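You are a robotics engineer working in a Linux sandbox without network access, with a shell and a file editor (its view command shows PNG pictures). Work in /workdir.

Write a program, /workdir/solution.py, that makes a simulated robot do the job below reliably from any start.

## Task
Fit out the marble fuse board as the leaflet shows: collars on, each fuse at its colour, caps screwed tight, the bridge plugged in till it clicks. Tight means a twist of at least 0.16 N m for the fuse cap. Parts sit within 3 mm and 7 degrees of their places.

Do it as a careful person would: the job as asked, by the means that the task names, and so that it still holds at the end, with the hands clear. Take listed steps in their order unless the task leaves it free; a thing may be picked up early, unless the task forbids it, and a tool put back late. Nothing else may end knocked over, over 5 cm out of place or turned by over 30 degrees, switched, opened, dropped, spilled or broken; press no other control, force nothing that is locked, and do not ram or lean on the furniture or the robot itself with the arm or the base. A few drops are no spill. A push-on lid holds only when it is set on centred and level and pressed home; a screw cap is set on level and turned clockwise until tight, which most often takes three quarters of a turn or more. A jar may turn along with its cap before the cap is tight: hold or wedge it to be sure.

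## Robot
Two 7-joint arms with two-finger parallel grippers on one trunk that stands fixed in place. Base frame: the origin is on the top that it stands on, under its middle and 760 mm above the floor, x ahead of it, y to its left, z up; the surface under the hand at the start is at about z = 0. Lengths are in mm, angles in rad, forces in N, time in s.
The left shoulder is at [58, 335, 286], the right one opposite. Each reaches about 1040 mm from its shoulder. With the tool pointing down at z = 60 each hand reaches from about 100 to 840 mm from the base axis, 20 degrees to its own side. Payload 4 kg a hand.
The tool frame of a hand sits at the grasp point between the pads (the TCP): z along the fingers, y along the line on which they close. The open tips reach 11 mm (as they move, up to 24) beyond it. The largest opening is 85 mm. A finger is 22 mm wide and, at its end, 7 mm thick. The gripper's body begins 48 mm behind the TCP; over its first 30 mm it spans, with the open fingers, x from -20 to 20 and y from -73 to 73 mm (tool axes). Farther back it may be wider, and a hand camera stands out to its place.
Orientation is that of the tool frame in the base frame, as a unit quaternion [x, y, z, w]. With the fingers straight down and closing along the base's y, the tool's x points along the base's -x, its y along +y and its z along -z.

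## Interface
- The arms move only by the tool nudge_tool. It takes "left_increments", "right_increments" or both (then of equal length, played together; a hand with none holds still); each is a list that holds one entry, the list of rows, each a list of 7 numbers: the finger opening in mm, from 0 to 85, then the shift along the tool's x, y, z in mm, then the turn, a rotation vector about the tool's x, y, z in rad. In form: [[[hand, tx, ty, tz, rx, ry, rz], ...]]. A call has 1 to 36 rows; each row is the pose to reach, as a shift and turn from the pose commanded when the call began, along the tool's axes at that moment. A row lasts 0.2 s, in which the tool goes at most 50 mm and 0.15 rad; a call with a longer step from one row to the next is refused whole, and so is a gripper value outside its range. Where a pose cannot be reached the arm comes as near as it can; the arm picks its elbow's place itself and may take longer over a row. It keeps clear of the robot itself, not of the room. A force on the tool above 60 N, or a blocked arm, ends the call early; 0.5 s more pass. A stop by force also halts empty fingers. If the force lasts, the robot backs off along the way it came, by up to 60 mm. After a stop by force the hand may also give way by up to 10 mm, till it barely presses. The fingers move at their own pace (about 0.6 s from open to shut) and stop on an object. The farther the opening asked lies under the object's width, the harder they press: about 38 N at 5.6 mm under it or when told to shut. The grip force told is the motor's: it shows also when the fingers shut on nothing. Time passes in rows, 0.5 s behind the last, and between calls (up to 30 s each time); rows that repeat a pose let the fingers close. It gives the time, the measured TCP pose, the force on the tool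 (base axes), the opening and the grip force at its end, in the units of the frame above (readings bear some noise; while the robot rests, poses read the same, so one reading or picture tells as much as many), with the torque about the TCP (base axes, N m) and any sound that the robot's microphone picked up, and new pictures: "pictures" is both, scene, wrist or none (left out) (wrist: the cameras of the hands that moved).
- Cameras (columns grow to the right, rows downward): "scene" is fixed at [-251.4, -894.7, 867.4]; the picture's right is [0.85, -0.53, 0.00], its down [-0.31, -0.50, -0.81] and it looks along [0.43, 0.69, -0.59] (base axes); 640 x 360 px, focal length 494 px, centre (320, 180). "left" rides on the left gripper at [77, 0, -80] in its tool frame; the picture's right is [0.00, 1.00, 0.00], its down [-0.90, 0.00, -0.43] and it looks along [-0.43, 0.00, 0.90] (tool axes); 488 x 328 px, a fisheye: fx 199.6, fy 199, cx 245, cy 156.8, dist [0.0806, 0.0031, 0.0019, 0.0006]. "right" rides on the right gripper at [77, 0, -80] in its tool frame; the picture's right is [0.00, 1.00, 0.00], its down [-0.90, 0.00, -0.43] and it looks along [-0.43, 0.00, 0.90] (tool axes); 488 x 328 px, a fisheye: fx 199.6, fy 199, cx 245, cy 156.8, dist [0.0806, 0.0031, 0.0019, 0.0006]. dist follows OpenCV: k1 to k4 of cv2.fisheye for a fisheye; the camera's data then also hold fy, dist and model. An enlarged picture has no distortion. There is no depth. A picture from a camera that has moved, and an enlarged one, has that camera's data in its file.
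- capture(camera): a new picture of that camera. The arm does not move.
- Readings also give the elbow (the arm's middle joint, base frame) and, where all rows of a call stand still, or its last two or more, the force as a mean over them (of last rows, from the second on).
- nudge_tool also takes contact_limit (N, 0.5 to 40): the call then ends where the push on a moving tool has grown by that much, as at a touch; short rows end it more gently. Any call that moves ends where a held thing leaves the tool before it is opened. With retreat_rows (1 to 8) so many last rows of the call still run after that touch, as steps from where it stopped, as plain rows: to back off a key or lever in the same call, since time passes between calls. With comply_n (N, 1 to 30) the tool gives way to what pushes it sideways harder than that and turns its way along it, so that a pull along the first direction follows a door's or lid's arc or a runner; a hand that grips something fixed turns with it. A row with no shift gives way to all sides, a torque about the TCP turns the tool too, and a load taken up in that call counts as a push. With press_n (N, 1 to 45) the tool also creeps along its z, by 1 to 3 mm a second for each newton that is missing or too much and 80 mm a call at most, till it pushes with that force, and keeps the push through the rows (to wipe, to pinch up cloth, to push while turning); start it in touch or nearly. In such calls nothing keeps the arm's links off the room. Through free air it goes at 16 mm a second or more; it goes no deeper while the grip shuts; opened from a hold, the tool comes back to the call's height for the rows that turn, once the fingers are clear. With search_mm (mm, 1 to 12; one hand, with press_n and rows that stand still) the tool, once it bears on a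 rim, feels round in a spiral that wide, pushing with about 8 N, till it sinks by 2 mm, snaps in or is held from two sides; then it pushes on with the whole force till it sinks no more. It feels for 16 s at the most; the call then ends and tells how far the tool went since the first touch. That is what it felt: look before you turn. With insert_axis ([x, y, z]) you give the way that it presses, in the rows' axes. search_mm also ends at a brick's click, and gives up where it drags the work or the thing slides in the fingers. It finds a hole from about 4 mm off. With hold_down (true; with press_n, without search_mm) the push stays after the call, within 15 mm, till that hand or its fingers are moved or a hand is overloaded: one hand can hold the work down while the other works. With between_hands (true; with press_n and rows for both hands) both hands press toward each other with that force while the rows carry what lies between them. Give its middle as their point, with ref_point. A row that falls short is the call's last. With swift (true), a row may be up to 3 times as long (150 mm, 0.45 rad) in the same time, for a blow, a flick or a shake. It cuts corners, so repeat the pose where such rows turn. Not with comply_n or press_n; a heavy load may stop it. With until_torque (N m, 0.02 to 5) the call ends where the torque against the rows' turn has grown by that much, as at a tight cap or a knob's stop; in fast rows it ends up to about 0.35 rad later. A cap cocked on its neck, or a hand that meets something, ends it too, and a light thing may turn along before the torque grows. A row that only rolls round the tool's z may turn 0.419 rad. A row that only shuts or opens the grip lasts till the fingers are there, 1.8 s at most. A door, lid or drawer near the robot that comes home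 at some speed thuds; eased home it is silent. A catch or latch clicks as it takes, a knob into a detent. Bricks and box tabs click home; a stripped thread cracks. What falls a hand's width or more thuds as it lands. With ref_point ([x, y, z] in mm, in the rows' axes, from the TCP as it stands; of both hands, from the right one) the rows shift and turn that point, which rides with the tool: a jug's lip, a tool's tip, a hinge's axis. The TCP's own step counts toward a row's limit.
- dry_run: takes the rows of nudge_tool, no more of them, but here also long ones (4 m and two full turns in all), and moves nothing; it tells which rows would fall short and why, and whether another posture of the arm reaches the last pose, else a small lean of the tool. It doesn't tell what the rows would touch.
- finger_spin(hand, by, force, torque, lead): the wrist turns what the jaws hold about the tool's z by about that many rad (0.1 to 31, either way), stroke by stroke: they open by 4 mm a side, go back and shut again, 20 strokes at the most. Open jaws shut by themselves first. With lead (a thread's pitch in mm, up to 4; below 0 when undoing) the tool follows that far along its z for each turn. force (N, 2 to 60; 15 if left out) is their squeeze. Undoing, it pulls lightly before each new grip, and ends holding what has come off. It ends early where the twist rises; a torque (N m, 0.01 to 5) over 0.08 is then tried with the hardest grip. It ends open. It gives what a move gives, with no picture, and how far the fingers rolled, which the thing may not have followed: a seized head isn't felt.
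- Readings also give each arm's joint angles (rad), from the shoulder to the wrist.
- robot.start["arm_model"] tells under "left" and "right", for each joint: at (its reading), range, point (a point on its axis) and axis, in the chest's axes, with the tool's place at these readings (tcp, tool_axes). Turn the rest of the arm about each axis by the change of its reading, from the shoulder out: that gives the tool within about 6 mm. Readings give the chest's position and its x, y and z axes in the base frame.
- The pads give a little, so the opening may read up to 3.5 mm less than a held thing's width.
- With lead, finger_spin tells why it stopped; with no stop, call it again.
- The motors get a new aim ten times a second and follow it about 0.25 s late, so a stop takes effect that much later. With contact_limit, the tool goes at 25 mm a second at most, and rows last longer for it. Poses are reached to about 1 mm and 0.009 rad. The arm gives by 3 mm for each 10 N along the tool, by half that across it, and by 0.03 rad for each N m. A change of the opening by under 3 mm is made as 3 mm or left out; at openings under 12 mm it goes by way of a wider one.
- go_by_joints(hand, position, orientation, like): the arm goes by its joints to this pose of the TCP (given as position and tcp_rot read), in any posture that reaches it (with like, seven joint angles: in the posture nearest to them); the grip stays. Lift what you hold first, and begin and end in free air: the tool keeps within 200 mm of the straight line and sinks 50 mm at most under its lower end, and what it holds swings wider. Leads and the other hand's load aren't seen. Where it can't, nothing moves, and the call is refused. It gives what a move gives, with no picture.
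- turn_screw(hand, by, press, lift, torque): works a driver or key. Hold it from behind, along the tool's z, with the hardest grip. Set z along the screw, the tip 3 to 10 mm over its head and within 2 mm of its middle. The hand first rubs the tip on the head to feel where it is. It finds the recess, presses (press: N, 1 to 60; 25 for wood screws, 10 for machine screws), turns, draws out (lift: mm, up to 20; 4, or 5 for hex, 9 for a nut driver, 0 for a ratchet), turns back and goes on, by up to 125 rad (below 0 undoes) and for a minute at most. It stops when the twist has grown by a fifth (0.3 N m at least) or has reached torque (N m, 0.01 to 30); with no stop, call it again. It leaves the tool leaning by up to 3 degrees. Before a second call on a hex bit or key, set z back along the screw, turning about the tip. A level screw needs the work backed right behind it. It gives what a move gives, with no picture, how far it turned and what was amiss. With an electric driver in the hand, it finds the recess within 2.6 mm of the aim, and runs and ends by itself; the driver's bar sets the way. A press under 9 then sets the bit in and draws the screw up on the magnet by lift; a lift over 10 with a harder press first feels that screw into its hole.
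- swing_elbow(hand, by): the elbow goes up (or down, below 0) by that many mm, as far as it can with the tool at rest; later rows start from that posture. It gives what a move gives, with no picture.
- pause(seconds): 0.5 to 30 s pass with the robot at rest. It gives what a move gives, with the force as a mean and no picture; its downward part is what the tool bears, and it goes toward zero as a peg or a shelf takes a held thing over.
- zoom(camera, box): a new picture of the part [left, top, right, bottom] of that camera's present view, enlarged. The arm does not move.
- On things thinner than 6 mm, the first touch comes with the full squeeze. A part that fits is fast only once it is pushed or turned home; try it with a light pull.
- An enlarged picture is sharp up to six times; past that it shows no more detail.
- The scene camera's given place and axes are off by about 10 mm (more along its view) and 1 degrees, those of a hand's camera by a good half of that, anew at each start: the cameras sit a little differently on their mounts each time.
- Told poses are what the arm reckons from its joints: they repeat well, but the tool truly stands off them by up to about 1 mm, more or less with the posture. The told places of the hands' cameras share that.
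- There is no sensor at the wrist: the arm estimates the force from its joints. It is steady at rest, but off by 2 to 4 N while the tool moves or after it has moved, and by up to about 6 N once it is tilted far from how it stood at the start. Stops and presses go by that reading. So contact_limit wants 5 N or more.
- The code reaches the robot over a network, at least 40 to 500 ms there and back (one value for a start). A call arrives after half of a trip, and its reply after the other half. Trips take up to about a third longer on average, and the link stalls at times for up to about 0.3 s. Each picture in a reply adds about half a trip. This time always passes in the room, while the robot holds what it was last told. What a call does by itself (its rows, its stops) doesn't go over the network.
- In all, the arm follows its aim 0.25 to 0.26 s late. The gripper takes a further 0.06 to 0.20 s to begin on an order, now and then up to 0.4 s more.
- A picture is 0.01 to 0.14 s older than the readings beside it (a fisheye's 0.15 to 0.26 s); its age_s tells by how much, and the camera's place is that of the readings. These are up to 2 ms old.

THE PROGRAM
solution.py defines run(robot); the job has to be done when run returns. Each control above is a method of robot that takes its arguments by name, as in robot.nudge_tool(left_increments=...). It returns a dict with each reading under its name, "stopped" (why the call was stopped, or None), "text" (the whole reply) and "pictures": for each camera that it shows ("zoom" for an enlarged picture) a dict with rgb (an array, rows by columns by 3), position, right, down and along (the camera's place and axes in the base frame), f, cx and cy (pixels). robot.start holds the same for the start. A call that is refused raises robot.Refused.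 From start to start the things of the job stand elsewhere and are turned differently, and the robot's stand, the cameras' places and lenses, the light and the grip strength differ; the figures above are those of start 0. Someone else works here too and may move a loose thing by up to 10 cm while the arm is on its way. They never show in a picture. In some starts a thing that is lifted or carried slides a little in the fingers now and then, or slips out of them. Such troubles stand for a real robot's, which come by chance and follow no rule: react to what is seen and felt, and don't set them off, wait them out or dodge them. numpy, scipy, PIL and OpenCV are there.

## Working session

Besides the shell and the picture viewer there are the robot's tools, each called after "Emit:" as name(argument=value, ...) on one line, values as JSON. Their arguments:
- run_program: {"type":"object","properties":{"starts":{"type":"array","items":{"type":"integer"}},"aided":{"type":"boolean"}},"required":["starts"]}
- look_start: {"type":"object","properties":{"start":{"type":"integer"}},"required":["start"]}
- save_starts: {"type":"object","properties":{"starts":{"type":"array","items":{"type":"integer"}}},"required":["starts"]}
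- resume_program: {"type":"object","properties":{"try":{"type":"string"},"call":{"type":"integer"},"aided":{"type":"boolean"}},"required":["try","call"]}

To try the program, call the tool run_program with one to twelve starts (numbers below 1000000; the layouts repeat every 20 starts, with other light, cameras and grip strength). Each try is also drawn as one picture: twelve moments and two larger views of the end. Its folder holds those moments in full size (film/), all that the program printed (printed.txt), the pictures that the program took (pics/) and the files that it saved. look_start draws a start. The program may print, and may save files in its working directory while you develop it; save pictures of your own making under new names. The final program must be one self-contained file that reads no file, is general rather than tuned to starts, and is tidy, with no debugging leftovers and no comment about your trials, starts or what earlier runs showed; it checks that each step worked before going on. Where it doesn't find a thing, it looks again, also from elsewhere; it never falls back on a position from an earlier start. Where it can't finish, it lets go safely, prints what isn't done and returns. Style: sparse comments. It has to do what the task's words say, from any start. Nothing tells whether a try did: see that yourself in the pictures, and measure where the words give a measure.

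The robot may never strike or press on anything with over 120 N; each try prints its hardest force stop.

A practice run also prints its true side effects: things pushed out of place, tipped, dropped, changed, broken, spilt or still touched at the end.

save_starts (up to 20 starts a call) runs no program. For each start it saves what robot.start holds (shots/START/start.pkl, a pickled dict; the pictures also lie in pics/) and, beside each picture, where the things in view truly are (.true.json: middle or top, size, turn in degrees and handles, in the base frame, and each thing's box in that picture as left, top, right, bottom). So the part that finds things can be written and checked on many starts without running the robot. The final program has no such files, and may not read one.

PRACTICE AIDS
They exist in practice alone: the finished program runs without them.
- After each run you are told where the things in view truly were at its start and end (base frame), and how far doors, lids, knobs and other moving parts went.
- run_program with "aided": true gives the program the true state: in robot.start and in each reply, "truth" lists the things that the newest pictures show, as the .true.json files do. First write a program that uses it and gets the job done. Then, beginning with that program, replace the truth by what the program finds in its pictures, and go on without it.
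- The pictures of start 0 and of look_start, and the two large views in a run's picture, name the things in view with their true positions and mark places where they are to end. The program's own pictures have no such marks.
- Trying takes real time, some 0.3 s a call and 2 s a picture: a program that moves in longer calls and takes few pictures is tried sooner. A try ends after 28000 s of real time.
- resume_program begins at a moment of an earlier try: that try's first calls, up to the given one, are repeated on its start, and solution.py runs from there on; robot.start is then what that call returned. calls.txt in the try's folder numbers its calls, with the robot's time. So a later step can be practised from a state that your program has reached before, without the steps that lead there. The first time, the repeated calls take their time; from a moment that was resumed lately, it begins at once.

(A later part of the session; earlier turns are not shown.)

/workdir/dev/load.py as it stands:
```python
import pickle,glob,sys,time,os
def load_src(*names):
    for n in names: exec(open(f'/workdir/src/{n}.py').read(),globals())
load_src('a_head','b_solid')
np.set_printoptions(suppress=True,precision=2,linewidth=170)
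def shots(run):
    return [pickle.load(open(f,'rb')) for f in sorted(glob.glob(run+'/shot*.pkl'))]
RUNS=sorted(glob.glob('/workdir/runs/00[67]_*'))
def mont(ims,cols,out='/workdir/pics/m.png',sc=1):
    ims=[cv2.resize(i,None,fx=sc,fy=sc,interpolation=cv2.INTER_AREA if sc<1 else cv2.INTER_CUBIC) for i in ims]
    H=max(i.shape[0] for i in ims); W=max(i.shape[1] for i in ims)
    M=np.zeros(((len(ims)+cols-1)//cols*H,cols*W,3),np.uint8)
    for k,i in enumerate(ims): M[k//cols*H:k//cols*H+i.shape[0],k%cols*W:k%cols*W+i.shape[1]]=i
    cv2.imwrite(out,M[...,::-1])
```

```bash
cd /workdir; head -50 runs/009_start15/log.txt | cut -c1-260
```

```text
/workdir/runs/009_start15
variant 0
COLLAR [275.0, 315.0, 19.0] [308.8  45.1   0. ]
travel left [275. 315. 115.] rows 8 dt 2.2 err [ 0.2 -0.1  0.2] 0.005 sw 0.55 0.64 q [-0.96   0.539 -1.389  2.464  0.833  0.757  2.066]
  line left {} pos [276.8 314.5  56.1] err [ 1.8 -0.5  0.6] F [1.4, 1.5, 0.5] T [-0.26, 0.15, 0.06] w 66.3 0.0 dt 2.2 None
     TEXT ["left joints allow a turn about the tool's z of: [0.0, 0.0]"]
  line left {} pos [276.8 314.6  56.2] err [ 1.8 -0.4 20.7] F [1.3, 1.4, 0.4] T [-0.25, 0.13, 0.08] w 66.3 0.0 dt 0.8 None
     TEXT ['left hand out of reach, approached as far as the arm can: row 1 (row 1: joint 4 at its end (1 is at the shoulder); short by 8.0 mm and 0.017 rad)', "left joints allow a turn about the tool's z of: [1.745, -5.061]"]
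  grip left 0 -> 0.0 27.6 F [1.3, 1.5, 0.5] 6.7
  line left {} pos [276.6 315.2 145.7] err [-0.3  0.6 -0.4] F [1.6, 2.1, -0.6] T [-0.4, 0.11, -0.22] w 0.0 27.3 dt 1.2 None
     TEXT ["left joints allow a turn about the tool's z of: [1.92, -6.109]"]
travel left [309.  45.  95.] rows 7 dt 2.7 err [ 0.2  0.6 -1.6] 0.008 sw 0.55 0.95 q [ 0.068  0.934 -1.302  2.005  1.038  1.108  1.288]
  line left {} pos [308.2  44.   94.8] err [-0.6 -1.1 -0.7] F [0.8, 0.3, 0.4] T [-0.09, 0.01, -0.09] w 0.0 28.0 dt 1.6 None
     TEXT ["left joints allow a turn about the tool's z of: [1.92, -6.283]"]
  line left {'contact_limit': 8} pos [310.   43.7  68.8] err [ 1.2 -1.4 18.3] F [3.3, -1.4, 2.7] T [-0.2, 0.02, 0.07] w 0.0 27.3 dt 2.3 stopped in row 4 (left hand): the force on the tool changed by as much as was asked; the commanded pose now lies on the row'
     TEXT ["left joints allow a turn about the tool's z of: [1.92, -6.283]", "stopped in row 4 (left hand): the force on the tool changed by as much as was asked; the commanded pose now lies on the row's line, as far along as the tool got"]
  grip left 60 -> 2.4 0.1 F [5.2, -3.8, 5.5] 20.2
  line left {} pos [307.9  46.2 141.5] err [-1.8  2.3 -7.9] F [0.1, 2.2, -22.1] T [0.85, 0.51, -0.19] w 2.4 0.1 dt 1.2 None
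     TEXT ["left joints allow a turn about the tool's z of: [2.094, -6.283]"]
COLLAR [275.0, 240.0, 19.0] [325.5 -21.9   0. ]
travel left [275. 240. 115.] rows 5 dt 1.9 err [-5.8 -9.7 -6.8] 0.09 sw 0.55 0.99 q [-0.644  0.792 -1.646  2.452  1.063  0.998  1.443]
  line left {} pos [277.2 231.7 118. ] err [ 2.2 -8.3 62.5] F [-3.1, 4.5, -1.6] T [-0.17, 0.02, -0.29] w 1.4 0.1 dt 1.2 stopped in row 2 (left hand): the force on the tool passed its limit at 70 N (the readings are from after the stop); the commanded pose is n
     TEXT ["left joints allow a turn about the tool's z of: [2.269, -5.76]", 'stops so far: 1, the hardest at 70 N', 'stopped in row 2 (left hand): the force on the tool passed its limit at 70 N (the readings are from after the stop); the commanded pose is now
  line left {} pos [275.  232.2 111.8] err [ 0.  -7.8 76.3] F [-4.5, 2.8, 1.3] T [-0.33, -0.25, -0.33] w 2.0 0.1 dt 1.4 stopped in row 4 (left hand): the force on the tool passed its limit at 78 N (the readings are from after the stop); the commanded pose is n
     TEXT ["left joints allow a turn about the tool's z of: [1.92, -5.236]", 'stops so far: 2, the hardest at 78 N', 'stopped in row 4 (left hand): the force on the tool passed its limit at 78 N (the readings are from after the stop); the commanded pose is now
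  grip left 0 -> 0.0 27.1 F [-1.6, 3.2, 0.3] 26.7
  line left {} pos [276.1 232.1 200.9] err [ 0.2 -0.5 -0.2] F [1.2, 1.5, -0.4] T [-0.25, 0.11, -0.19] w 0.0 29.6 dt 1.5 None
     TEXT ["left joints allow a turn about the tool's z of: [2.269, -5.76]", 'stops so far: 2, the hardest at 78 N']
travel left [325. -22.  95.] rows 7 dt 2.2 err [0.1 0.1 0.6] 0.006 sw 0.55 0.89 q [ 0.248  0.946 -1.175  1.799  0.974  1.117  1.367]
  line left {} pos [325.3 -21.5  95.1] err [-0.2  0.4 -0.4] F [-0.4, 1.1, 0.2] T [-0.1, -0.08, -0.06] w 0.0 29.6 dt 0.8 None
     TEXT ["left joints allow a turn about the tool's z of: [1.92, -6.283]", 'stops so far: 2, the hardest at 78 N']
  line left {'contact_limit': 8} pos [324.7 -21.9  50.3] err [-0.8 -0.  -0.2] F [-0.6, 2.6, 0.6] T [-0.36, -0.21, 0.0] w 0.0 29.5 dt 2.6 None
     TEXT ["left joints allow a turn about the tool's z of: [1.92, -6.283]", 'stops so far: 2, the hardest at 78 N']
  grip left 60 -> 60.5 0.2 F [-0.5, 2.6, 0.8] 35.2
  line left {} pos [325.9 -21.3 131.3] err [0.8 0.1 0.8] F [0.4, 2.2, 0.8] T [-0.39, 0.0, -0.09] w 60.5 0.0 dt 1.2 None
     TEXT ["left joints allow a turn about the tool's z of: [1.92, -6.283]", 'stops so far: 2, the hardest at 78 N']
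COLLAR [267.0, 158.0, 19.0] [342.2 -88.8   0. ]
travel left [267. 158. 115.] rows 5 dt 2.3 err [ 2.  -0.6 -1.2] 0.009 sw 0.55 0.82 q [-0.264  0.719 -1.417  2.321  0.941  0.935  1.363]
MOVED [267. 158.  19.] [231.0, 196.0, 18.0]
  line left {} pos [255.2 163.9 109. ] err [ 24.2 -32.1  54.5] F [0.2, 0.8, -0.8] T [-0.27, -0.08, -0.11] w 57.5 0.0 dt 1.3 stopped in row 3 (left hand): the force on the tool passed its limit at 73 N (the readings are from after the stop); the commanded pose 
     TEXT ["left joints allow a turn about the tool's z of: [2.443, -6.283]", 'stops so far: 3, the hardest at 78 N', 'stopped in row 3 (left hand): the force on the tool passed its limit at 73 N (the readings are from after the stop); the commanded pose is no
  line left {} pos [236.  181.9  54.6] err [  5.  -14.1  20.1] F [-0.4, -9.0, 41.1] T [-1.11, 0.23, -0.45] w 72.4 23.0 dt 3.3 None
     TEXT ['left hand out of reach, approached as far as the arm can: row 9 (row 9: joint 4 at its end (1 is at the shoulder); short by 9.0 mm and 0.0 rad)', "left joints allow a turn about the tool's z of: [2.269, -4.189]", 'stops so far: 3, the hardest at 78
  grip left 0 -> 72.1 22.1 F [-0.9, -9.2, 40.1] 44.1
  line left {} pos [234.6 188.9 106.9] err [ -1.4   6.6 -37.8] F [2.2, 0.6, -0.1] T [-0.32, 0.21, -0.3] w 0.0 16.7 dt 1.1 stopped in row 3 (left hand): the held thing left the tool; the commanded pose is now the measured one
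     TEXT ["left joints allow a turn about the tool's z of: [2.443, -6.283]", 'stops so far: 3, the hardest at 78 N', 'stopped in row 3 (left hand): the held thing left the tool; the commanded pose is now the measured one']
travel left [342. -89.  95.] rows 8 dt 3.9 err [-0.2 -0.5  0.2] 0.006 sw 0.55 0.73 q [ 0.466  0.913 -0.937  1.566  0.805  1.091  1.532]
  line left {} pos [342.2 -88.8  95.4] err [ 0.   0.  -0.1] F [-0.4, 0.1, 1.5] T [-0.09, -0.12, -0.13] w 0.0 30.1 dt 0.8 None
     TEXT ["left joints allow a turn about the tool's z of: [0.524, -2.967]", 'stops so far: 3, the hardest at 78 N']
  line left {'contact_limit': 8} pos [341.8 -88.3  50.6] err [-0.4  0.5  0.1] F [0.7, 1.9, 1.9] T [-0.31, -0.05, 0.11] w 0.0 29.8 dt 2.6 None
```

View /workdir/runs/009_start15/film.png

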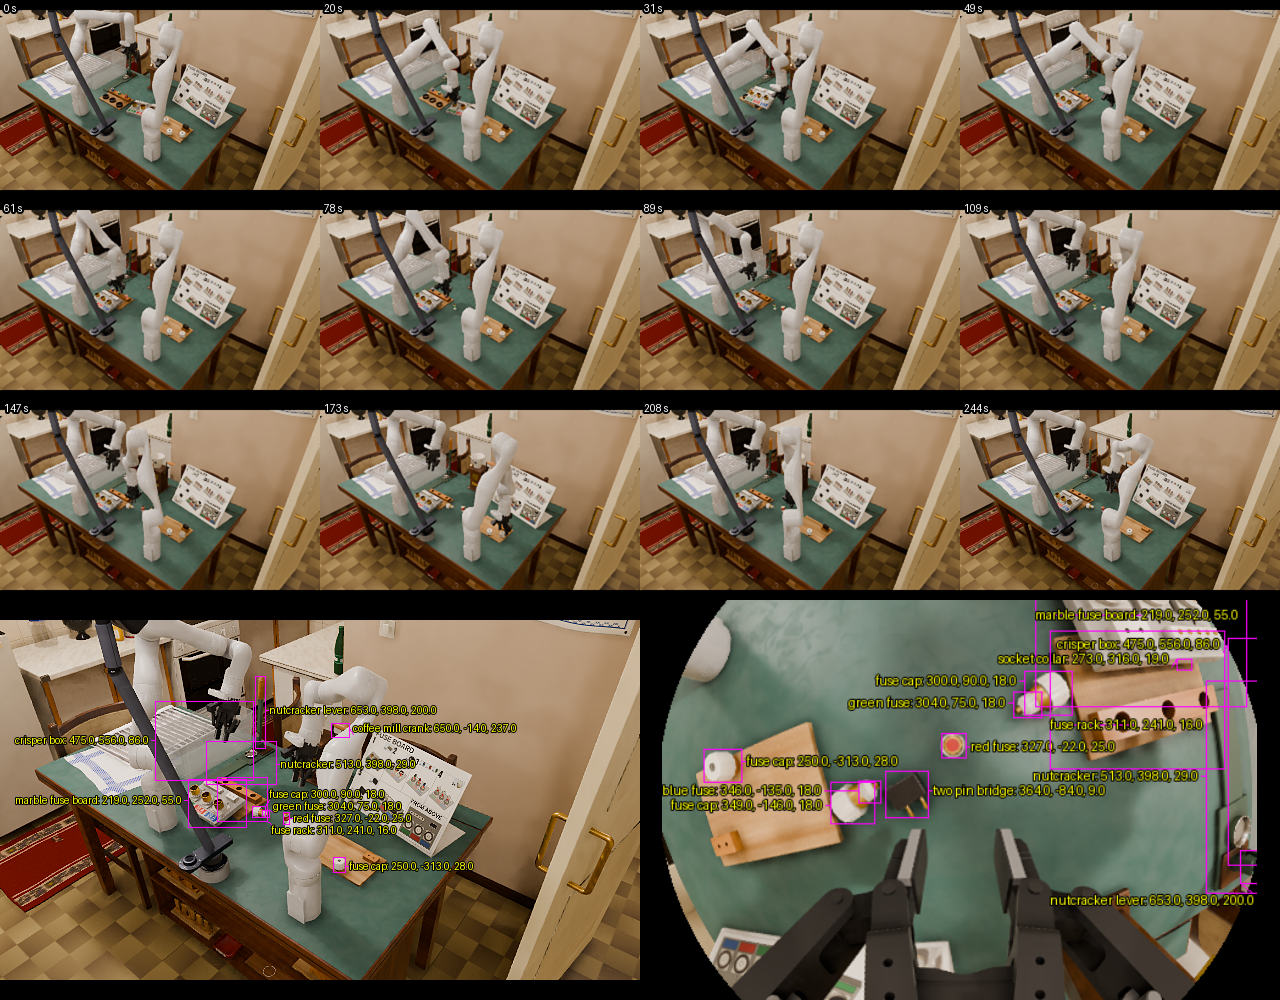

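```bash
cd /workdir && f(){ grep -v '^travel' $1 | sed -E "s/\"(left|right) joints allow a turn about the tool's z of: \[[^]]*\]\",? ?//; s/; the commanded pose now lies on the row.*//; s/the force on the tool changed by as much as was asked/CONTACT/" | grep -v 'TEXT \[\]' | grep -v "line .* {} " | grep -v 'TEXT \["stopped in row . (.* hand): CONTACT' | cut -c1-420; }; f runs/009_start35/log.txt | head -120; ls -l --time-style=full-iso runs/009_start35/shot0{01,10,20,30,40}.pkl runs/009_start*/log.txt
```

```text
/workdir/runs/009_start35
variant 1
COLLAR [275.0, 315.0, 19.0] [308.8  45.1   0. ]
  grip left 0 -> 50.0 33.7 F [-1.0, -2.0, -0.7] 5.6
    truth socket collar [310.0, 45.0, 79.0] -72.0 0 [69.0, 88.0]
  line left {'contact_limit': 8} pos [316.5  46.6  63.9] err [ 0.2 -0.4 11.1] F [-1.7, -0.6, 0.2] T [0.24, -0.33, 0.02] w 50.0 33.7 dt 2.5 stopped in row 5 (left hand): CONTACT
    truth socket collar [310.0, 45.0, 45.0] -73.0 0 [36.0, 54.0]
  grip left 60 -> 60.0 0.0 F [-1.9, -0.6, 0.0] 14.7
    truth socket collar [310.0, 45.0, 45.0] -73.0 0 [36.0, 54.0]
COLLAR [275.0, 240.0, 19.0] [325.5 -21.9   0. ]
  grip left 0 -> 49.6 33.7 F [-1.1, 0.6, -0.2] 21.6
    truth socket collar [327.0, -22.0, 79.0] -73.0 0 [70.0, 89.0]
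  line left {'contact_limit': 8} pos [332.2 -18.5  63.7] err [-0.  -0.2 10.9] F [-1.7, 0.8, 1.7] T [-0.03, -0.43, 0.28] w 49.6 34.0 dt 2.4 stopped in row 5 (left hand): CONTACT
    truth socket collar [327.0, -22.0, 45.0] -73.0 0 [36.0, 54.0]
  grip left 60 -> 60.9 0.0 F [-2.1, 0.0, 0.9] 30.5
    truth socket collar [327.0, -22.0, 45.0] -73.0 0 [36.0, 54.0]
COLLAR [267.0, 158.0, 19.0] [342.2 -88.8   0. ]
  grip left 0 -> 49.6 33.8 F [-1.3, -0.2, -1.4] 37.4
    truth socket collar [343.0, -89.0, 79.0] -66.0 0 [70.0, 88.0]
  line left {'contact_limit': 8} pos [349.3 -84.1  64.1] err [ 0.4  1.1 11.3] F [-0.3, 0.5, 0.8] T [0.0, -0.37, 0.17] w 49.1 32.8 dt 2.4 stopped in row 5 (left hand): CONTACT
    truth socket collar [344.0, -88.0, 45.0] -65.0 0 [36.0, 54.0]
  grip left 60 -> 60.4 0.1 F [-1.3, 0.3, -0.5] 45.4
    truth socket collar [344.0, -88.0, 45.0] -65.0 0 [36.0, 54.0]
FUSE [350.0, 240.0, 35.0] [308.8  45.1   0. ]
  grip left 0 -> 21.9 33.8 F [-1.1, -0.6, 0.2] 52.5
    truth socket collar [310.0, 45.0, 45.0] -73.0 0 [36.0, 54.0]
    truth green fuse [310.0, 45.0, 92.0] -72.0 1 [67.0, 117.0]
  line left {'contact_limit': 8} pos [316.7  48.8  90.8] err [ 0.4 -0.4  5.9] F [-0.5, -1.2, 1.0] T [0.19, -0.28, 0.08] w 21.9 33.8 dt 2.7 stopped in row 5 (left hand): CONTACT
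    truth socket collar [310.0, 45.0, 45.0] -73.0 0 [36.0, 54.0]
    truth green fuse [311.0, 45.0, 53.0] -72.0 0 [28.0, 78.0]
  grip left 34 -> 34.3 0.2 F [-1.2, -0.6, -0.3] 60.0
    truth socket collar [310.0, 45.0, 45.0] -73.0 0 [36.0, 54.0]
    truth green fuse [311.0, 45.0, 53.0] -72.0 0 [28.0, 78.0]
FUSE [350.0, 165.0, 35.0] [325.5 -21.9   0. ]
  grip left 0 -> 21.9 33.1 F [-1.8, -0.6, -1.1] 66.0
    truth socket collar [327.0, -22.0, 45.0] -73.0 0 [36.0, 54.0]
    truth red fuse [327.0, -21.0, 94.0] -73.0 1 [69.0, 119.0]
  line left {'contact_limit': 8} pos [333.6 -17.4  90. ] err [0.6 0.3 5.1] F [-2.4, -0.1, 0.1] T [0.15, -0.43, 0.13] w 21.9 34.3 dt 2.7 stopped in row 5 (left hand): CONTACT
    truth socket collar [327.0, -22.0, 45.0] -73.0 0 [36.0, 54.0]
    truth red fuse [328.0, -22.0, 53.0] -73.0 1 [28.0, 78.0]
  grip left 34 -> 34.3 0.1 F [-2.2, -0.5, -0.5] 73.3
    truth socket collar [327.0, -22.0, 45.0] -73.0 0 [36.0, 54.0]
    truth red fuse [328.0, -22.0, 53.0] -73.0 0 [28.0, 78.0]
FUSE [350.0, 315.0, 35.0] [342.2 -88.8   0. ]
  grip left 0 -> 21.9 33.6 F [-2.1, 0.4, 0.4] 81.6
     TEXT ['left hand out of reach, approached as far as the arm can: row 1 (row 1: the arm would meet the other arm; short by 5.0 mm and 0.0 rad)', ]
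    truth socket collar [344.0, -88.0, 45.0] -65.0 0 [36.0, 54.0]
    truth blue fuse [346.0, -84.0, 94.0] -73.0 1 [68.0, 119.0]
  line left {'contact_limit': 8} pos [349.7 -83.5  89.5] err [-0.   1.2  4.6] F [-0.6, -0.8, 1.8] T [0.29, -0.35, 0.03] w 21.9 33.9 dt 2.7 stopped in row 5 (left hand): CONTACT
    truth socket collar [344.0, -88.0, 45.0] -65.0 0 [36.0, 54.0]
    truth blue fuse [344.0, -88.0, 53.0] -73.0 1 [28.0, 78.0]
  grip left 34 -> 34.3 0.0 F [-1.8, -0.8, 0.8] 90.1
     TEXT ['left hand out of reach, approached as far as the arm can: row 1 (row 1: the arm would meet the other arm; short by 9.0 mm and 0.0 rad)', ]
    truth socket collar [344.0, -88.0, 45.0] -65.0 0 [36.0, 54.0]
    truth blue fuse [344.0, -88.0, 53.0] -73.0 0 [28.0, 78.0]
CAP [325.0, -230.0, 28.0] [308.8  45.1   0. ]
  grip right 0 -> 38.1 33.8 F [-0.3, -0.7, 1.2] 100.6
    truth socket collar [310.0, 45.0, 45.0] -73.0 0 [36.0, 54.0]
    truth green fuse [311.0, 45.0, 53.0] -72.0 0 [28.0, 78.0]
    truth fuse cap [310.0, 45.0, 106.0] 177.0 0 [88.0, 124.0]
  line right {'contact_limit': 8} pos [318.   44.5 102.9] err [ 0.8 -0.6 11.3] F [-0.8, -0.4, 2.3] T [0.14, -0.19, -0.19] w 37.6 33.7 dt 2.2 stopped in row 4 (right hand): CONTACT
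    truth socket collar [310.0, 45.0, 45.0] -73.0 0 [36.0, 54.0]
    truth green fuse [312.0, 45.0, 53.0] -76.0 0 [28.0, 78.0]
    truth fuse cap [311.0, 45.0, 77.0] 175.0 0 [59.0, 95.0]
  grip right 52 -> 51.7 0.1 F [-0.1, -0.3, 1.6] 107.8
    truth socket collar [310.0, 45.0, 45.0] -73.0 0 [36.0, 54.0]
    truth green fuse [312.0, 45.0, 53.0] -76.0 0 [28.0, 78.0]
    truth fuse cap [311.0, 45.0, 77.0] 175.0 0 [59.0, 95.0]
  grip right 0 -> 37.6 33.5 F [0.3, -0.1, 0.6] 113.3
  spin [310.9  44.1  93.8] -0.401 [0.1, -0.2, -2.0] [-0.01, 0.01, -0.01] 56.8 50.0 None
     TEXT ['fingers rolled: 12.008', 'strokes: 5'] ['left_mean force', 'right_mean force', 'fingers rolled', 'strokes']
    truth socket collar [311.0, 45.0, 45.0] -73.0 0 [36.0, 54.0]
    truth green fuse [312.0, 45.0, 53.0] -76.0 0 [28.0, 78.0]
    truth fuse cap [311.0, 45.0, 70.0] -153.0 0 [52.0, 88.0]
  spin [311.8  44.4  90.6] -0.761 [-0.6, -0.9, -0.4] [0.12, -0.14, -0.12] 55.9 41.4 the twist at the wrist rose to the torque asked for
     TEXT ['fingers rolled: 6.667', 'strokes: 5', 'stopped: the twist at the wrist rose to the torque asked for'] ['left_mean force', 'right_mean force', 'fingers rolled', 'strokes']
    truth socket collar [311.0, 45.0, 45.0] -73.0 0 [36.0, 54.0]
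    truth green fuse [312.0, 45.0, 53.0] -76.0 0 [28.0, 78.0]
    truth fuse cap [311.0, 45.0, 66.0] 175.0 0 [48.0, 84.0]
  grip right 52 -> 52.0 0.0 F [-0.6, -0.9, -0.3] 206.1
    truth socket collar [311.0, 45.0, 45.0] -73.0 0 [36.0, 54.0]
    truth green fuse [312.0, 45.0, 53.0] -76.0 0 [28.0, 78.0]
    truth fuse cap [311.0, 45.0, 66.0] 175.0 0 [48.0, 84.0]
CAP [251.0, -313.0, 28.0] [325.5 -21.9   0. ]
  grip right 0 -> 38.1 33.9 F [1.2, -0.8, 1.1] 217.0
    truth socket collar [327.0, -22.0, 45.0] -73.0 0 [36.0, 54.0]
    truth red fuse [328.0, -22.0, 53.0] -73.0 0 [28.0, 78.0]
    truth fuse cap [327.0, -23.0, 106.0] -96.0 0 [88.0, 124.0]
  line right {'contact_limit': 8} pos [331.7 -17.2 103.4] err [ 0.4 -0.7 11.8] F [0.7, -0.2, 0.6] T [-0.01, -0.03, -0.19] w 38.1 33.4 dt 2.2 stopped in row 5 (right hand): CONTACT
    truth socket collar [327.0, -22.0, 45.0] -73.0 0 [36.0, 54.0]
    truth red fuse [327.0, -22.0, 53.0] -73.0 5 [27.0, 79.0]
    truth fuse cap [326.0, -23.0, 78.0] -96.0 1 [59.0, 96.0]
  grip right 52 -> 52.0 0.1 F [0.3, -0.7, 0.4] 224.6
    truth socket collar [327.0, -22.0, 45.0] -73.0 0 [36.0, 54.0]
    truth red fuse [328.0, -21.0, 53.0] -72.0 0 [28.0, 78.0]
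    truth fuse cap [328.0, -21.0, 77.0] -97.0 0 [59.0, 95.0]
  grip right 0 -> 37.6 33.8 F [-1.7, 2.3, 0.0] 231.0
  spin [327.6 -21.9  94.4] -2.758 [-0.2, -0.9, 0.0] [0.11, 0.04, -0.07] 56.4 59.8 None
     TEXT ['fingers rolled: 12.008', 'strokes: 5'] ['left_mean force', 'right_mean force', 'fingers rolled', 'strokes']
    truth socket collar [327.0, -22.0, 45.0] -73.0 0 [36.0, 54.0]
    truth red fuse [328.0, -21.0, 53.0] -72.0 0 [28.0, 78.0]
    truth fuse cap [328.0, -21.0, 70.0] -65.0 0 [52.0, 88.0]
  spin [327.4 -21.7  90.4] -0.871 [-0.4, -1.2, 0.1] [0.09, -0.07, -0.19] 55.9 51.7 the twist at the wrist rose to the torque asked for
     TEXT ['fingers rolled: 6.859', 'strokes: 5', 'stopped: the twist at the wrist rose to the torque asked for'] ['left_mean force', 'right_mean force', 'fingers rolled', 'strokes']
    truth socket collar [327.0, -22.0, 45.0] -73.0 0 [36.0, 54.0]
    truth red fuse [328.0, -21.0, 53.0] -72.0 0 [28.0, 78.0]
    truth fuse cap [328.0, -21.0, 66.0] -96.0 0 [48.0, 84.0]
  grip right 52 -> 52.0 0.0 F [-0.3, -1.2, 0.1] 343.9
    truth socket collar [327.0, -22.0, 45.0] -73.0 0 [36.0, 54.0]
    truth red fuse [328.0, -21.0, 53.0] -72.0 0 [28.0, 78.0]
    truth fuse cap [328.0, -21.0, 66.0] -96.0 0 [48.0, 84.0]
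CAP [281.0, -391.0, 28.0] [342.2 -88.8   0. ]
  grip right 0 -> 37.6 33.7 F [0.7, 0.0, -0.2] 354.6
    truth socket collar [344.0, -88.0, 45.0] -65.0 0 [36.0, 54.0]
    truth blue fuse [344.0, -88.0, 53.0] -74.0 0 [28.0, 78.0]
    truth fuse cap [343.0, -89.0, 106.0] 43.0 1 [88.0, 125.0]
  line right {'contact_limit': 8} pos [349.5 -84.3 102.7] err [ 0.1  0.6 11.1] F [-0.7, -0.3, 0.8] T [0.06, 0.06, -0.03] w 36.7 34.1 dt 2.2 stopped in row 5 (right hand): CONTACT
    truth socket collar [344.0, -88.0, 45.0] -65.0 0 [36.0, 54.0]
    truth blue fuse [345.0, -87.0, 53.0] -73.0 0 [28.0, 78.0]
    truth fuse cap [344.0, -87.0, 77.0] 49.0 0 [59.0, 95.0]
-rw-r--r-- 1 agent agent  27861 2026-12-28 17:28:14.876967848 +0000 runs/009_start15/log.txt
-rw-r--r-- 1 agent agent  33829 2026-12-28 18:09:57.606041019 +0000 runs/009_start35/log.txt
-rw-r--r-- 1 agent agent 717756 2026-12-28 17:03:29.908422646 +0000 runs/009_start35/shot001.pkl
-rw-r--r-- 1 agent agent 717623 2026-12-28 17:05:50.743997257 +0000 runs/009_start35/shot010.pkl
-rw-r--r-- 1 agent agent 717623 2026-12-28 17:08:50.767011701 +0000 runs/009_start35/shot020.pkl
-rw-r--r-- 1 agent agent 717737 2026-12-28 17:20:18.063336111 +0000 runs/009_start35/shot030.pkl
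-rw-r--r-- 1 agent agent 717742 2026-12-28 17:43:56.686039291 +0000 runs/009_start35/shot040.pkl
-rw-r--r-- 1 agent agent  29203 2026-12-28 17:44:45.674013688 +0000 runs/009_start55/log.txt
-rw-r--r-- 1 agent agent  32676 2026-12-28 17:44:16.271535725 +0000 runs/009_start75/log.txt
```

```bash
cd /workdir && f(){ grep -v '^travel' $1 | sed -E "s/\"(left|right) joints allow a turn about the tool's z of: \[[^]]*\]\",? ?//; s/; the commanded pose now lies on the row.*//; s/the force on the tool changed by as much as was asked/CONTACT/" | grep -v 'TEXT \[\]' | grep -v "line .* {} " | grep -v 'TEXT \["stopped in row . (.* hand): CONTACT' | grep -v 'truth socket' | cut -c1-330; }; f runs/009_start35/log.txt | awk '/^BRIDGE/{p=1} p' | head -22 | grep -v "^{"; echo ======; f runs/009_start75/log.txt | awk '/^CAP/{p=1} p' | grep -v "^{" | grep -v 'grip right' | grep -v 'fuse \['| head -50; ls -l --time-style=full-iso runs/009_start75/shot0*.pkl | awk '{print substr($7,1,8)}' | tr '\n' ' '
```

```text
BRIDGE [348.0, -372.0, 33.0] [404.3 -73.3   0. ]
  grip right 0 -> 18.0 33.3 F [-0.2, 0.4, 0.6] 491.1
    truth two pin bridge [405.0, -73.0, 69.0] -76.0 0 [47.0, 90.0]
  line right {'contact_limit': 8} pos [403.9 -66.7  91. ] err [ 0.4 -0.5 11.9] F [-0.1, 0.1, 0.9] T [-0.14, -0.02, -0.01] w 18.0 33.7 dt 1.5 stopped in row 3 (right hand): CONTACT
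    truth two pin bridge [406.0, -73.0, 59.0] -76.0 0 [38.0, 80.0]
  still {'press_n': 15, 'search_mm': 4, 'insert_axis': [-0.29107024746664634, -0.006045827008496346, 0.9566825800731862]} pos [403.3 -63.5  77.1] F [-0.1, -0.3, 1.0] T [-0.04, 0.08, 0.04] dt 6.5 stopped in row 3 (right hand): it sank and bears again, or is held from two sides; the commanded pose is now the measured one
     TEXT ['the right tool went since the first touch: [-0.7, 3.0, -13.9]', 'heard: snap', 'stopped in row 3 (right hand): it sank and bears again, or is held from two sides; the commanded pose is now the measured one']
  still {'press_n': 15, 'insert_axis': [-0.29405287114670836, -0.0036066239459426885, 0.9557823503466101]} pos [403.4 -63.5  77.1] F [-2.6, -2.3, 14.1] T [-0.12, 0.15, 0.05] dt 1.8 None
    truth two pin bridge [405.0, -70.0, 45.0] -76.0 0 [24.0, 66.0]
  still {'press_n': 25, 'insert_axis': [-0.29405287114670836, -0.0036066239459426885, 0.9557823503466101]} pos [403.4 -63.5  77.1] F [-4.8, -4.0, 25.1] T [-0.18, 0.21, 0.1] dt 1.8 None
    truth two pin bridge [405.0, -70.0, 45.0] -76.0 0 [24.0, 66.0]
  still {'press_n': 35, 'insert_axis': [-0.29654870038218756, -0.006961058513332535, 0.954992362255327]} pos [403.3 -63.3  76.4] F [-6.5, -5.1, 33.8] T [-0.36, 0.21, 0.03] dt 1.9 None
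    truth two pin bridge [405.0, -70.0, 45.0] -76.0 0 [24.0, 66.0]
  still {'press_n': 45, 'insert_axis': [-0.29958343091979495, -0.004099632274194964, 0.9540612983103032]} pos [403.2 -62.5  64.3] F [-10.4, -5.3, 42.4] T [-0.23, 0.3, 0.08] dt 1.9 None
    truth two pin bridge [405.0, -70.0, 45.0] -76.0 0 [24.0, 66.0]
  grip right 36 -> 35.5 0.1 F [0.1, -0.3, -0.5] 514.0
    truth two pin bridge [405.0, -70.0, 45.0] -76.0 0 [24.0, 66.0]
======
CAP [325.0, -230.0, 28.0] [308.8  45.1   0. ]
    truth fuse cap [309.0, 45.0, 106.0] 177.0 0 [88.0, 125.0]
  line right {'contact_limit': 8} pos [309.   43.3 100.3] err [ 0.2 -1.8 11. ] F [0.4, -2.1, 1.9] T [-0.04, 0.09, 0.18] w 37.6 36.6 dt 3.1 stopped in row 5 (right hand): CONTACT
    truth fuse cap [309.0, 44.0, 77.0] 174.0 0 [59.0, 95.0]
  turn [309.2  43.   98.7] 0.106 [0.5, -4.4, 2.6] [-0.11, 0.11, 0.11] 148.8 None
    truth fuse cap [309.0, 44.0, 76.0] 59.0 0 [58.0, 94.0]
  turn [309.1  43.8  97.4] 0.075 [-0.7, -4.7, 5.9] [0.07, -0.1, 0.15] 161.8 None
    truth fuse cap [309.0, 44.0, 75.0] -55.0 0 [56.0, 93.0]
  turn [309.2  43.5  94.5] 0.058 [-1.0, -0.5, 0.8] [-0.1, -0.13, 0.36] 175.9 stopped in row 10 (right hand): the torque grew by the amount asked; the commanded pose is now the measured one
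    truth fuse cap [309.0, 44.0, 73.0] -169.0 0 [55.0, 91.0]
    truth fuse cap [309.0, 44.0, 73.0] -169.0 0 [55.0, 91.0]
CAP [251.0, -313.0, 28.0] [325.5 -21.9   0. ]
     TEXT ['right hand out of reach, approached as far as the arm can: row 2 (row 2: joint 4 at its end (1 is at the shoulder); short by 19.0 mm and 0.0 rad)', ]
     TEXT ['right hand out of reach, approached as far as the arm can: row 1 (row 1: joint 4 at its end (1 is at the shoulder); short by 7.0 mm and 0.0 rad)', ]
  line right {'contact_limit': 8} pos [325.2 -21.1 101.8] err [-0.3  0.8 12.5] F [-1.5, 1.2, 0.7] T [-0.21, -0.2, 0.0] w 0.0 26.8 dt 3.2 stopped in row 4 (right hand): CONTACT
  turn [326.3 -20.6 101.4] -0.387 [0.0, 0.3, 6.5] [-0.18, -0.17, 0.25] 204.9 None
  turn [326.2 -21.2 101.4] -0.36 [0.5, 0.1, 5.3] [-0.02, 0.04, 0.21] 218.4 None
  turn [326.5 -20.9 101.5] -0.349 [1.2, -0.1, 3.3] [-0.19, 0.04, 0.12] 233.8 None
  turn [327.2 -21.4  98.4] -0.342 [1.7, 0.5, 5.3] [-0.48, 0.02, 0.2] 246.4 None
  turn [326.7 -21.3  97.5] -0.323 [0.8, -0.9, 4.3] [-0.02, -0.08, -0.11] 258.8 None
  turn [326.5 -21.7  96.9] -0.3 [0.9, -1.3, 3.4] [-0.04, 0.05, 0.1] 270.8 None
CAP [281.0, -391.0, 28.0] [342.2 -88.8   0. ]
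    truth fuse cap [342.0, -89.0, 106.0] 25.0 0 [88.0, 124.0]
  line right {'contact_limit': 8} pos [342.1 -89.4 114.6] err [-0.1 -0.6 25.3] F [-0.5, 0.0, -0.8] T [-0.1, -0.19, 0.23] w 37.6 36.9 dt 2.7 stopped in row 3 (right hand): CONTACT
    truth fuse cap [342.0, -89.0, 91.0] 25.0 1 [73.0, 110.0]
  turn [342.  -89.4 100.8] 0.099 [0.7, -0.6, 2.4] [-0.11, -0.03, 0.14] 306.7 None
    truth fuse cap [342.0, -88.0, 78.0] -90.0 1 [60.0, 96.0]
  turn [342.4 -87.   99.4] 1.328 [-0.7, 0.0, 0.4] [-0.08, -0.21, 0.02] 316.6 stopped in row 3 (right hand): the torque grew by the amount asked; the commanded pose is now the measured one
    truth fuse cap [345.0, -87.0, 77.0] -115.0 0 [59.0, 95.0]
    truth fuse cap [345.0, -87.0, 77.0] -115.0 0 [59.0, 95.0]
BRIDGE [348.0, -372.0, 33.0] [404.3 -73.3   0. ]
    truth two pin bridge [404.0, -73.0, 69.0] -76.0 2 [48.0, 91.0]
  line right {'contact_limit': 8} pos [404.6 -72.9  88.9] err [ 0.3  0.4 11.9] F [-0.2, -0.3, 1.2] T [0.0, 0.21, 0.03] w 18.1 37.1 dt 2.5 stopped in row 3 (right hand): CONTACT
    truth two pin bridge [404.0, -72.0, 59.0] -76.0 1 [38.0, 80.0]
  still {'press_n': 15, 'insert_axis': [0.006845172943574306, 0.002263065354008796, 0.9999740107335674]} pos [404.7 -72.9  88.8] F [-3.7, -0.1, 15.1] T [-0.14, 0.35, 0.0] dt 2.8 None
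    truth two pin bridge [404.0, -72.0, 59.0] -76.0 1 [38.0, 80.0]
  still {'press_n': 25, 'insert_axis': [0.006845172943574306, 0.002263065354008796, 0.9999740107335674]} pos [404.8 -72.7  88.7] F [-5.9, -2.7, 25.1] T [0.06, 0.46, 0.04] dt 2.7 None
    truth two pin bridge [405.0, -71.0, 59.0] -76.0 1 [38.0, 80.0]
  still {'press_n': 35, 'insert_axis': [0.006845172943574306, 0.002263065354008796, 0.9999740107335674]} pos [405.  -72.7  88.5] F [-7.0, -5.2, 34.1] T [-0.14, 0.48, 0.12] dt 2.8 None
    truth two pin bridge [405.0, -71.0, 59.0] -76.0 1 [38.0, 80.0]
  still {'press_n': 45, 'insert_axis': [0.008069818519014433, 0.0038490516264541364, 0.9999600306165477]} pos [404.4 -71.9  74.6] F [-9.3, -4.2, 35.3] T [-0.21, 0.17, 0.1] dt 2.8 None
    truth two pin bridge [405.0, -71.0, 59.0] -76.0 0 [38.0, 80.0]
    truth two pin bridge [405.0, -71.0, 59.0] -76.0 0 [38.0, 80.0]
17:03:33 17:04:00 17:04:08 17:04:20 17:04:26 17:05:03 17:05:20 17:05:33 17:05:42 17:06:21 17:06:40 17:06:54 17:07:06 17:08:06 17:08:34 17:09:01 17:09:15 17:10:28 17:11:06 17:11:49 17:12:13 17:13:33 17:14:06 17:14:48 17:14:52 17:15:26 17:16:37 17:16:57 17:17:33 17:19:20 17:21:18 17:21:42 17:22:08 17:23:23 17:23:52 17:25:21 17:27:04 17:29:11 17:30:08 17:31:03 17:32:07 17:33:08 17:33:22 17:34:38 17:35:01 17:35:55 17:37:17 17:37:49 17:38:55 17:40:30 17:40:58 17:41:38 17:42:18 17:43:00 17:43:31 17:43:53 17:44:16 
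```

```bash
cd /workdir && cat > dev/v2.py <<'EOF'
exec(open('/workdir/dev/load.py').read())
ims=[]
for r in ('runs/009_start35','runs/009_start75'):
    S=shots(r)
    for tag,k in (('over collar',1),('placed collar',1),('over fuse',1),('placed fuse',1),('over cap',2),('placed cap',-1),('over bridge',0),('placed bridge',0)):
        ims.append([s for s in S if s['tag']==tag][k]['pic']['rgb'])
mont(ims,4,sc=0.9)
EOF
python3 dev/v2.py; grep -A3 -E "^  spin" runs/009_start35/log.txt | tail -12 | cut -c1-250
```

```text
    truth socket collar [327.0, -22.0, 45.0] -73.0 0 [36.0, 54.0]
    truth red fuse [328.0, -21.0, 53.0] -72.0 0 [28.0, 78.0]
--
  spin [344.3 -87.3  93.6] -2.616 [-0.8, 0.3, 0.1] [0.0, -0.11, 0.08] 55.9 60.9 None
     TEXT ['fingers rolled: 12.008', 'strokes: 5'] ['left_mean force', 'right_mean force', 'fingers rolled', 'strokes']
    truth socket collar [344.0, -88.0, 45.0] -65.0 0 [36.0, 54.0]
    truth blue fuse [345.0, -87.0, 53.0] -73.0 0 [28.0, 78.0]
--
  spin [344.5 -87.9  89.4] -0.661 [0.5, -0.5, 0.1] [0.05, 0.12, 0.04] 55.3 52.3 the twist at the wrist rose to the torque asked for
     TEXT ['fingers rolled: 6.807', 'strokes: 5', 'stopped: the twist at the wrist rose to the torque asked for'] ['left_mean force', 'right_mean force', 'fingers rolled', 'strokes']
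    truth socket collar [344.0, -88.0, 45.0] -65.0 0 [36.0, 54.0]
    truth blue fuse [345.0, -87.0, 53.0] -73.0 0 [28.0, 78.0]
```

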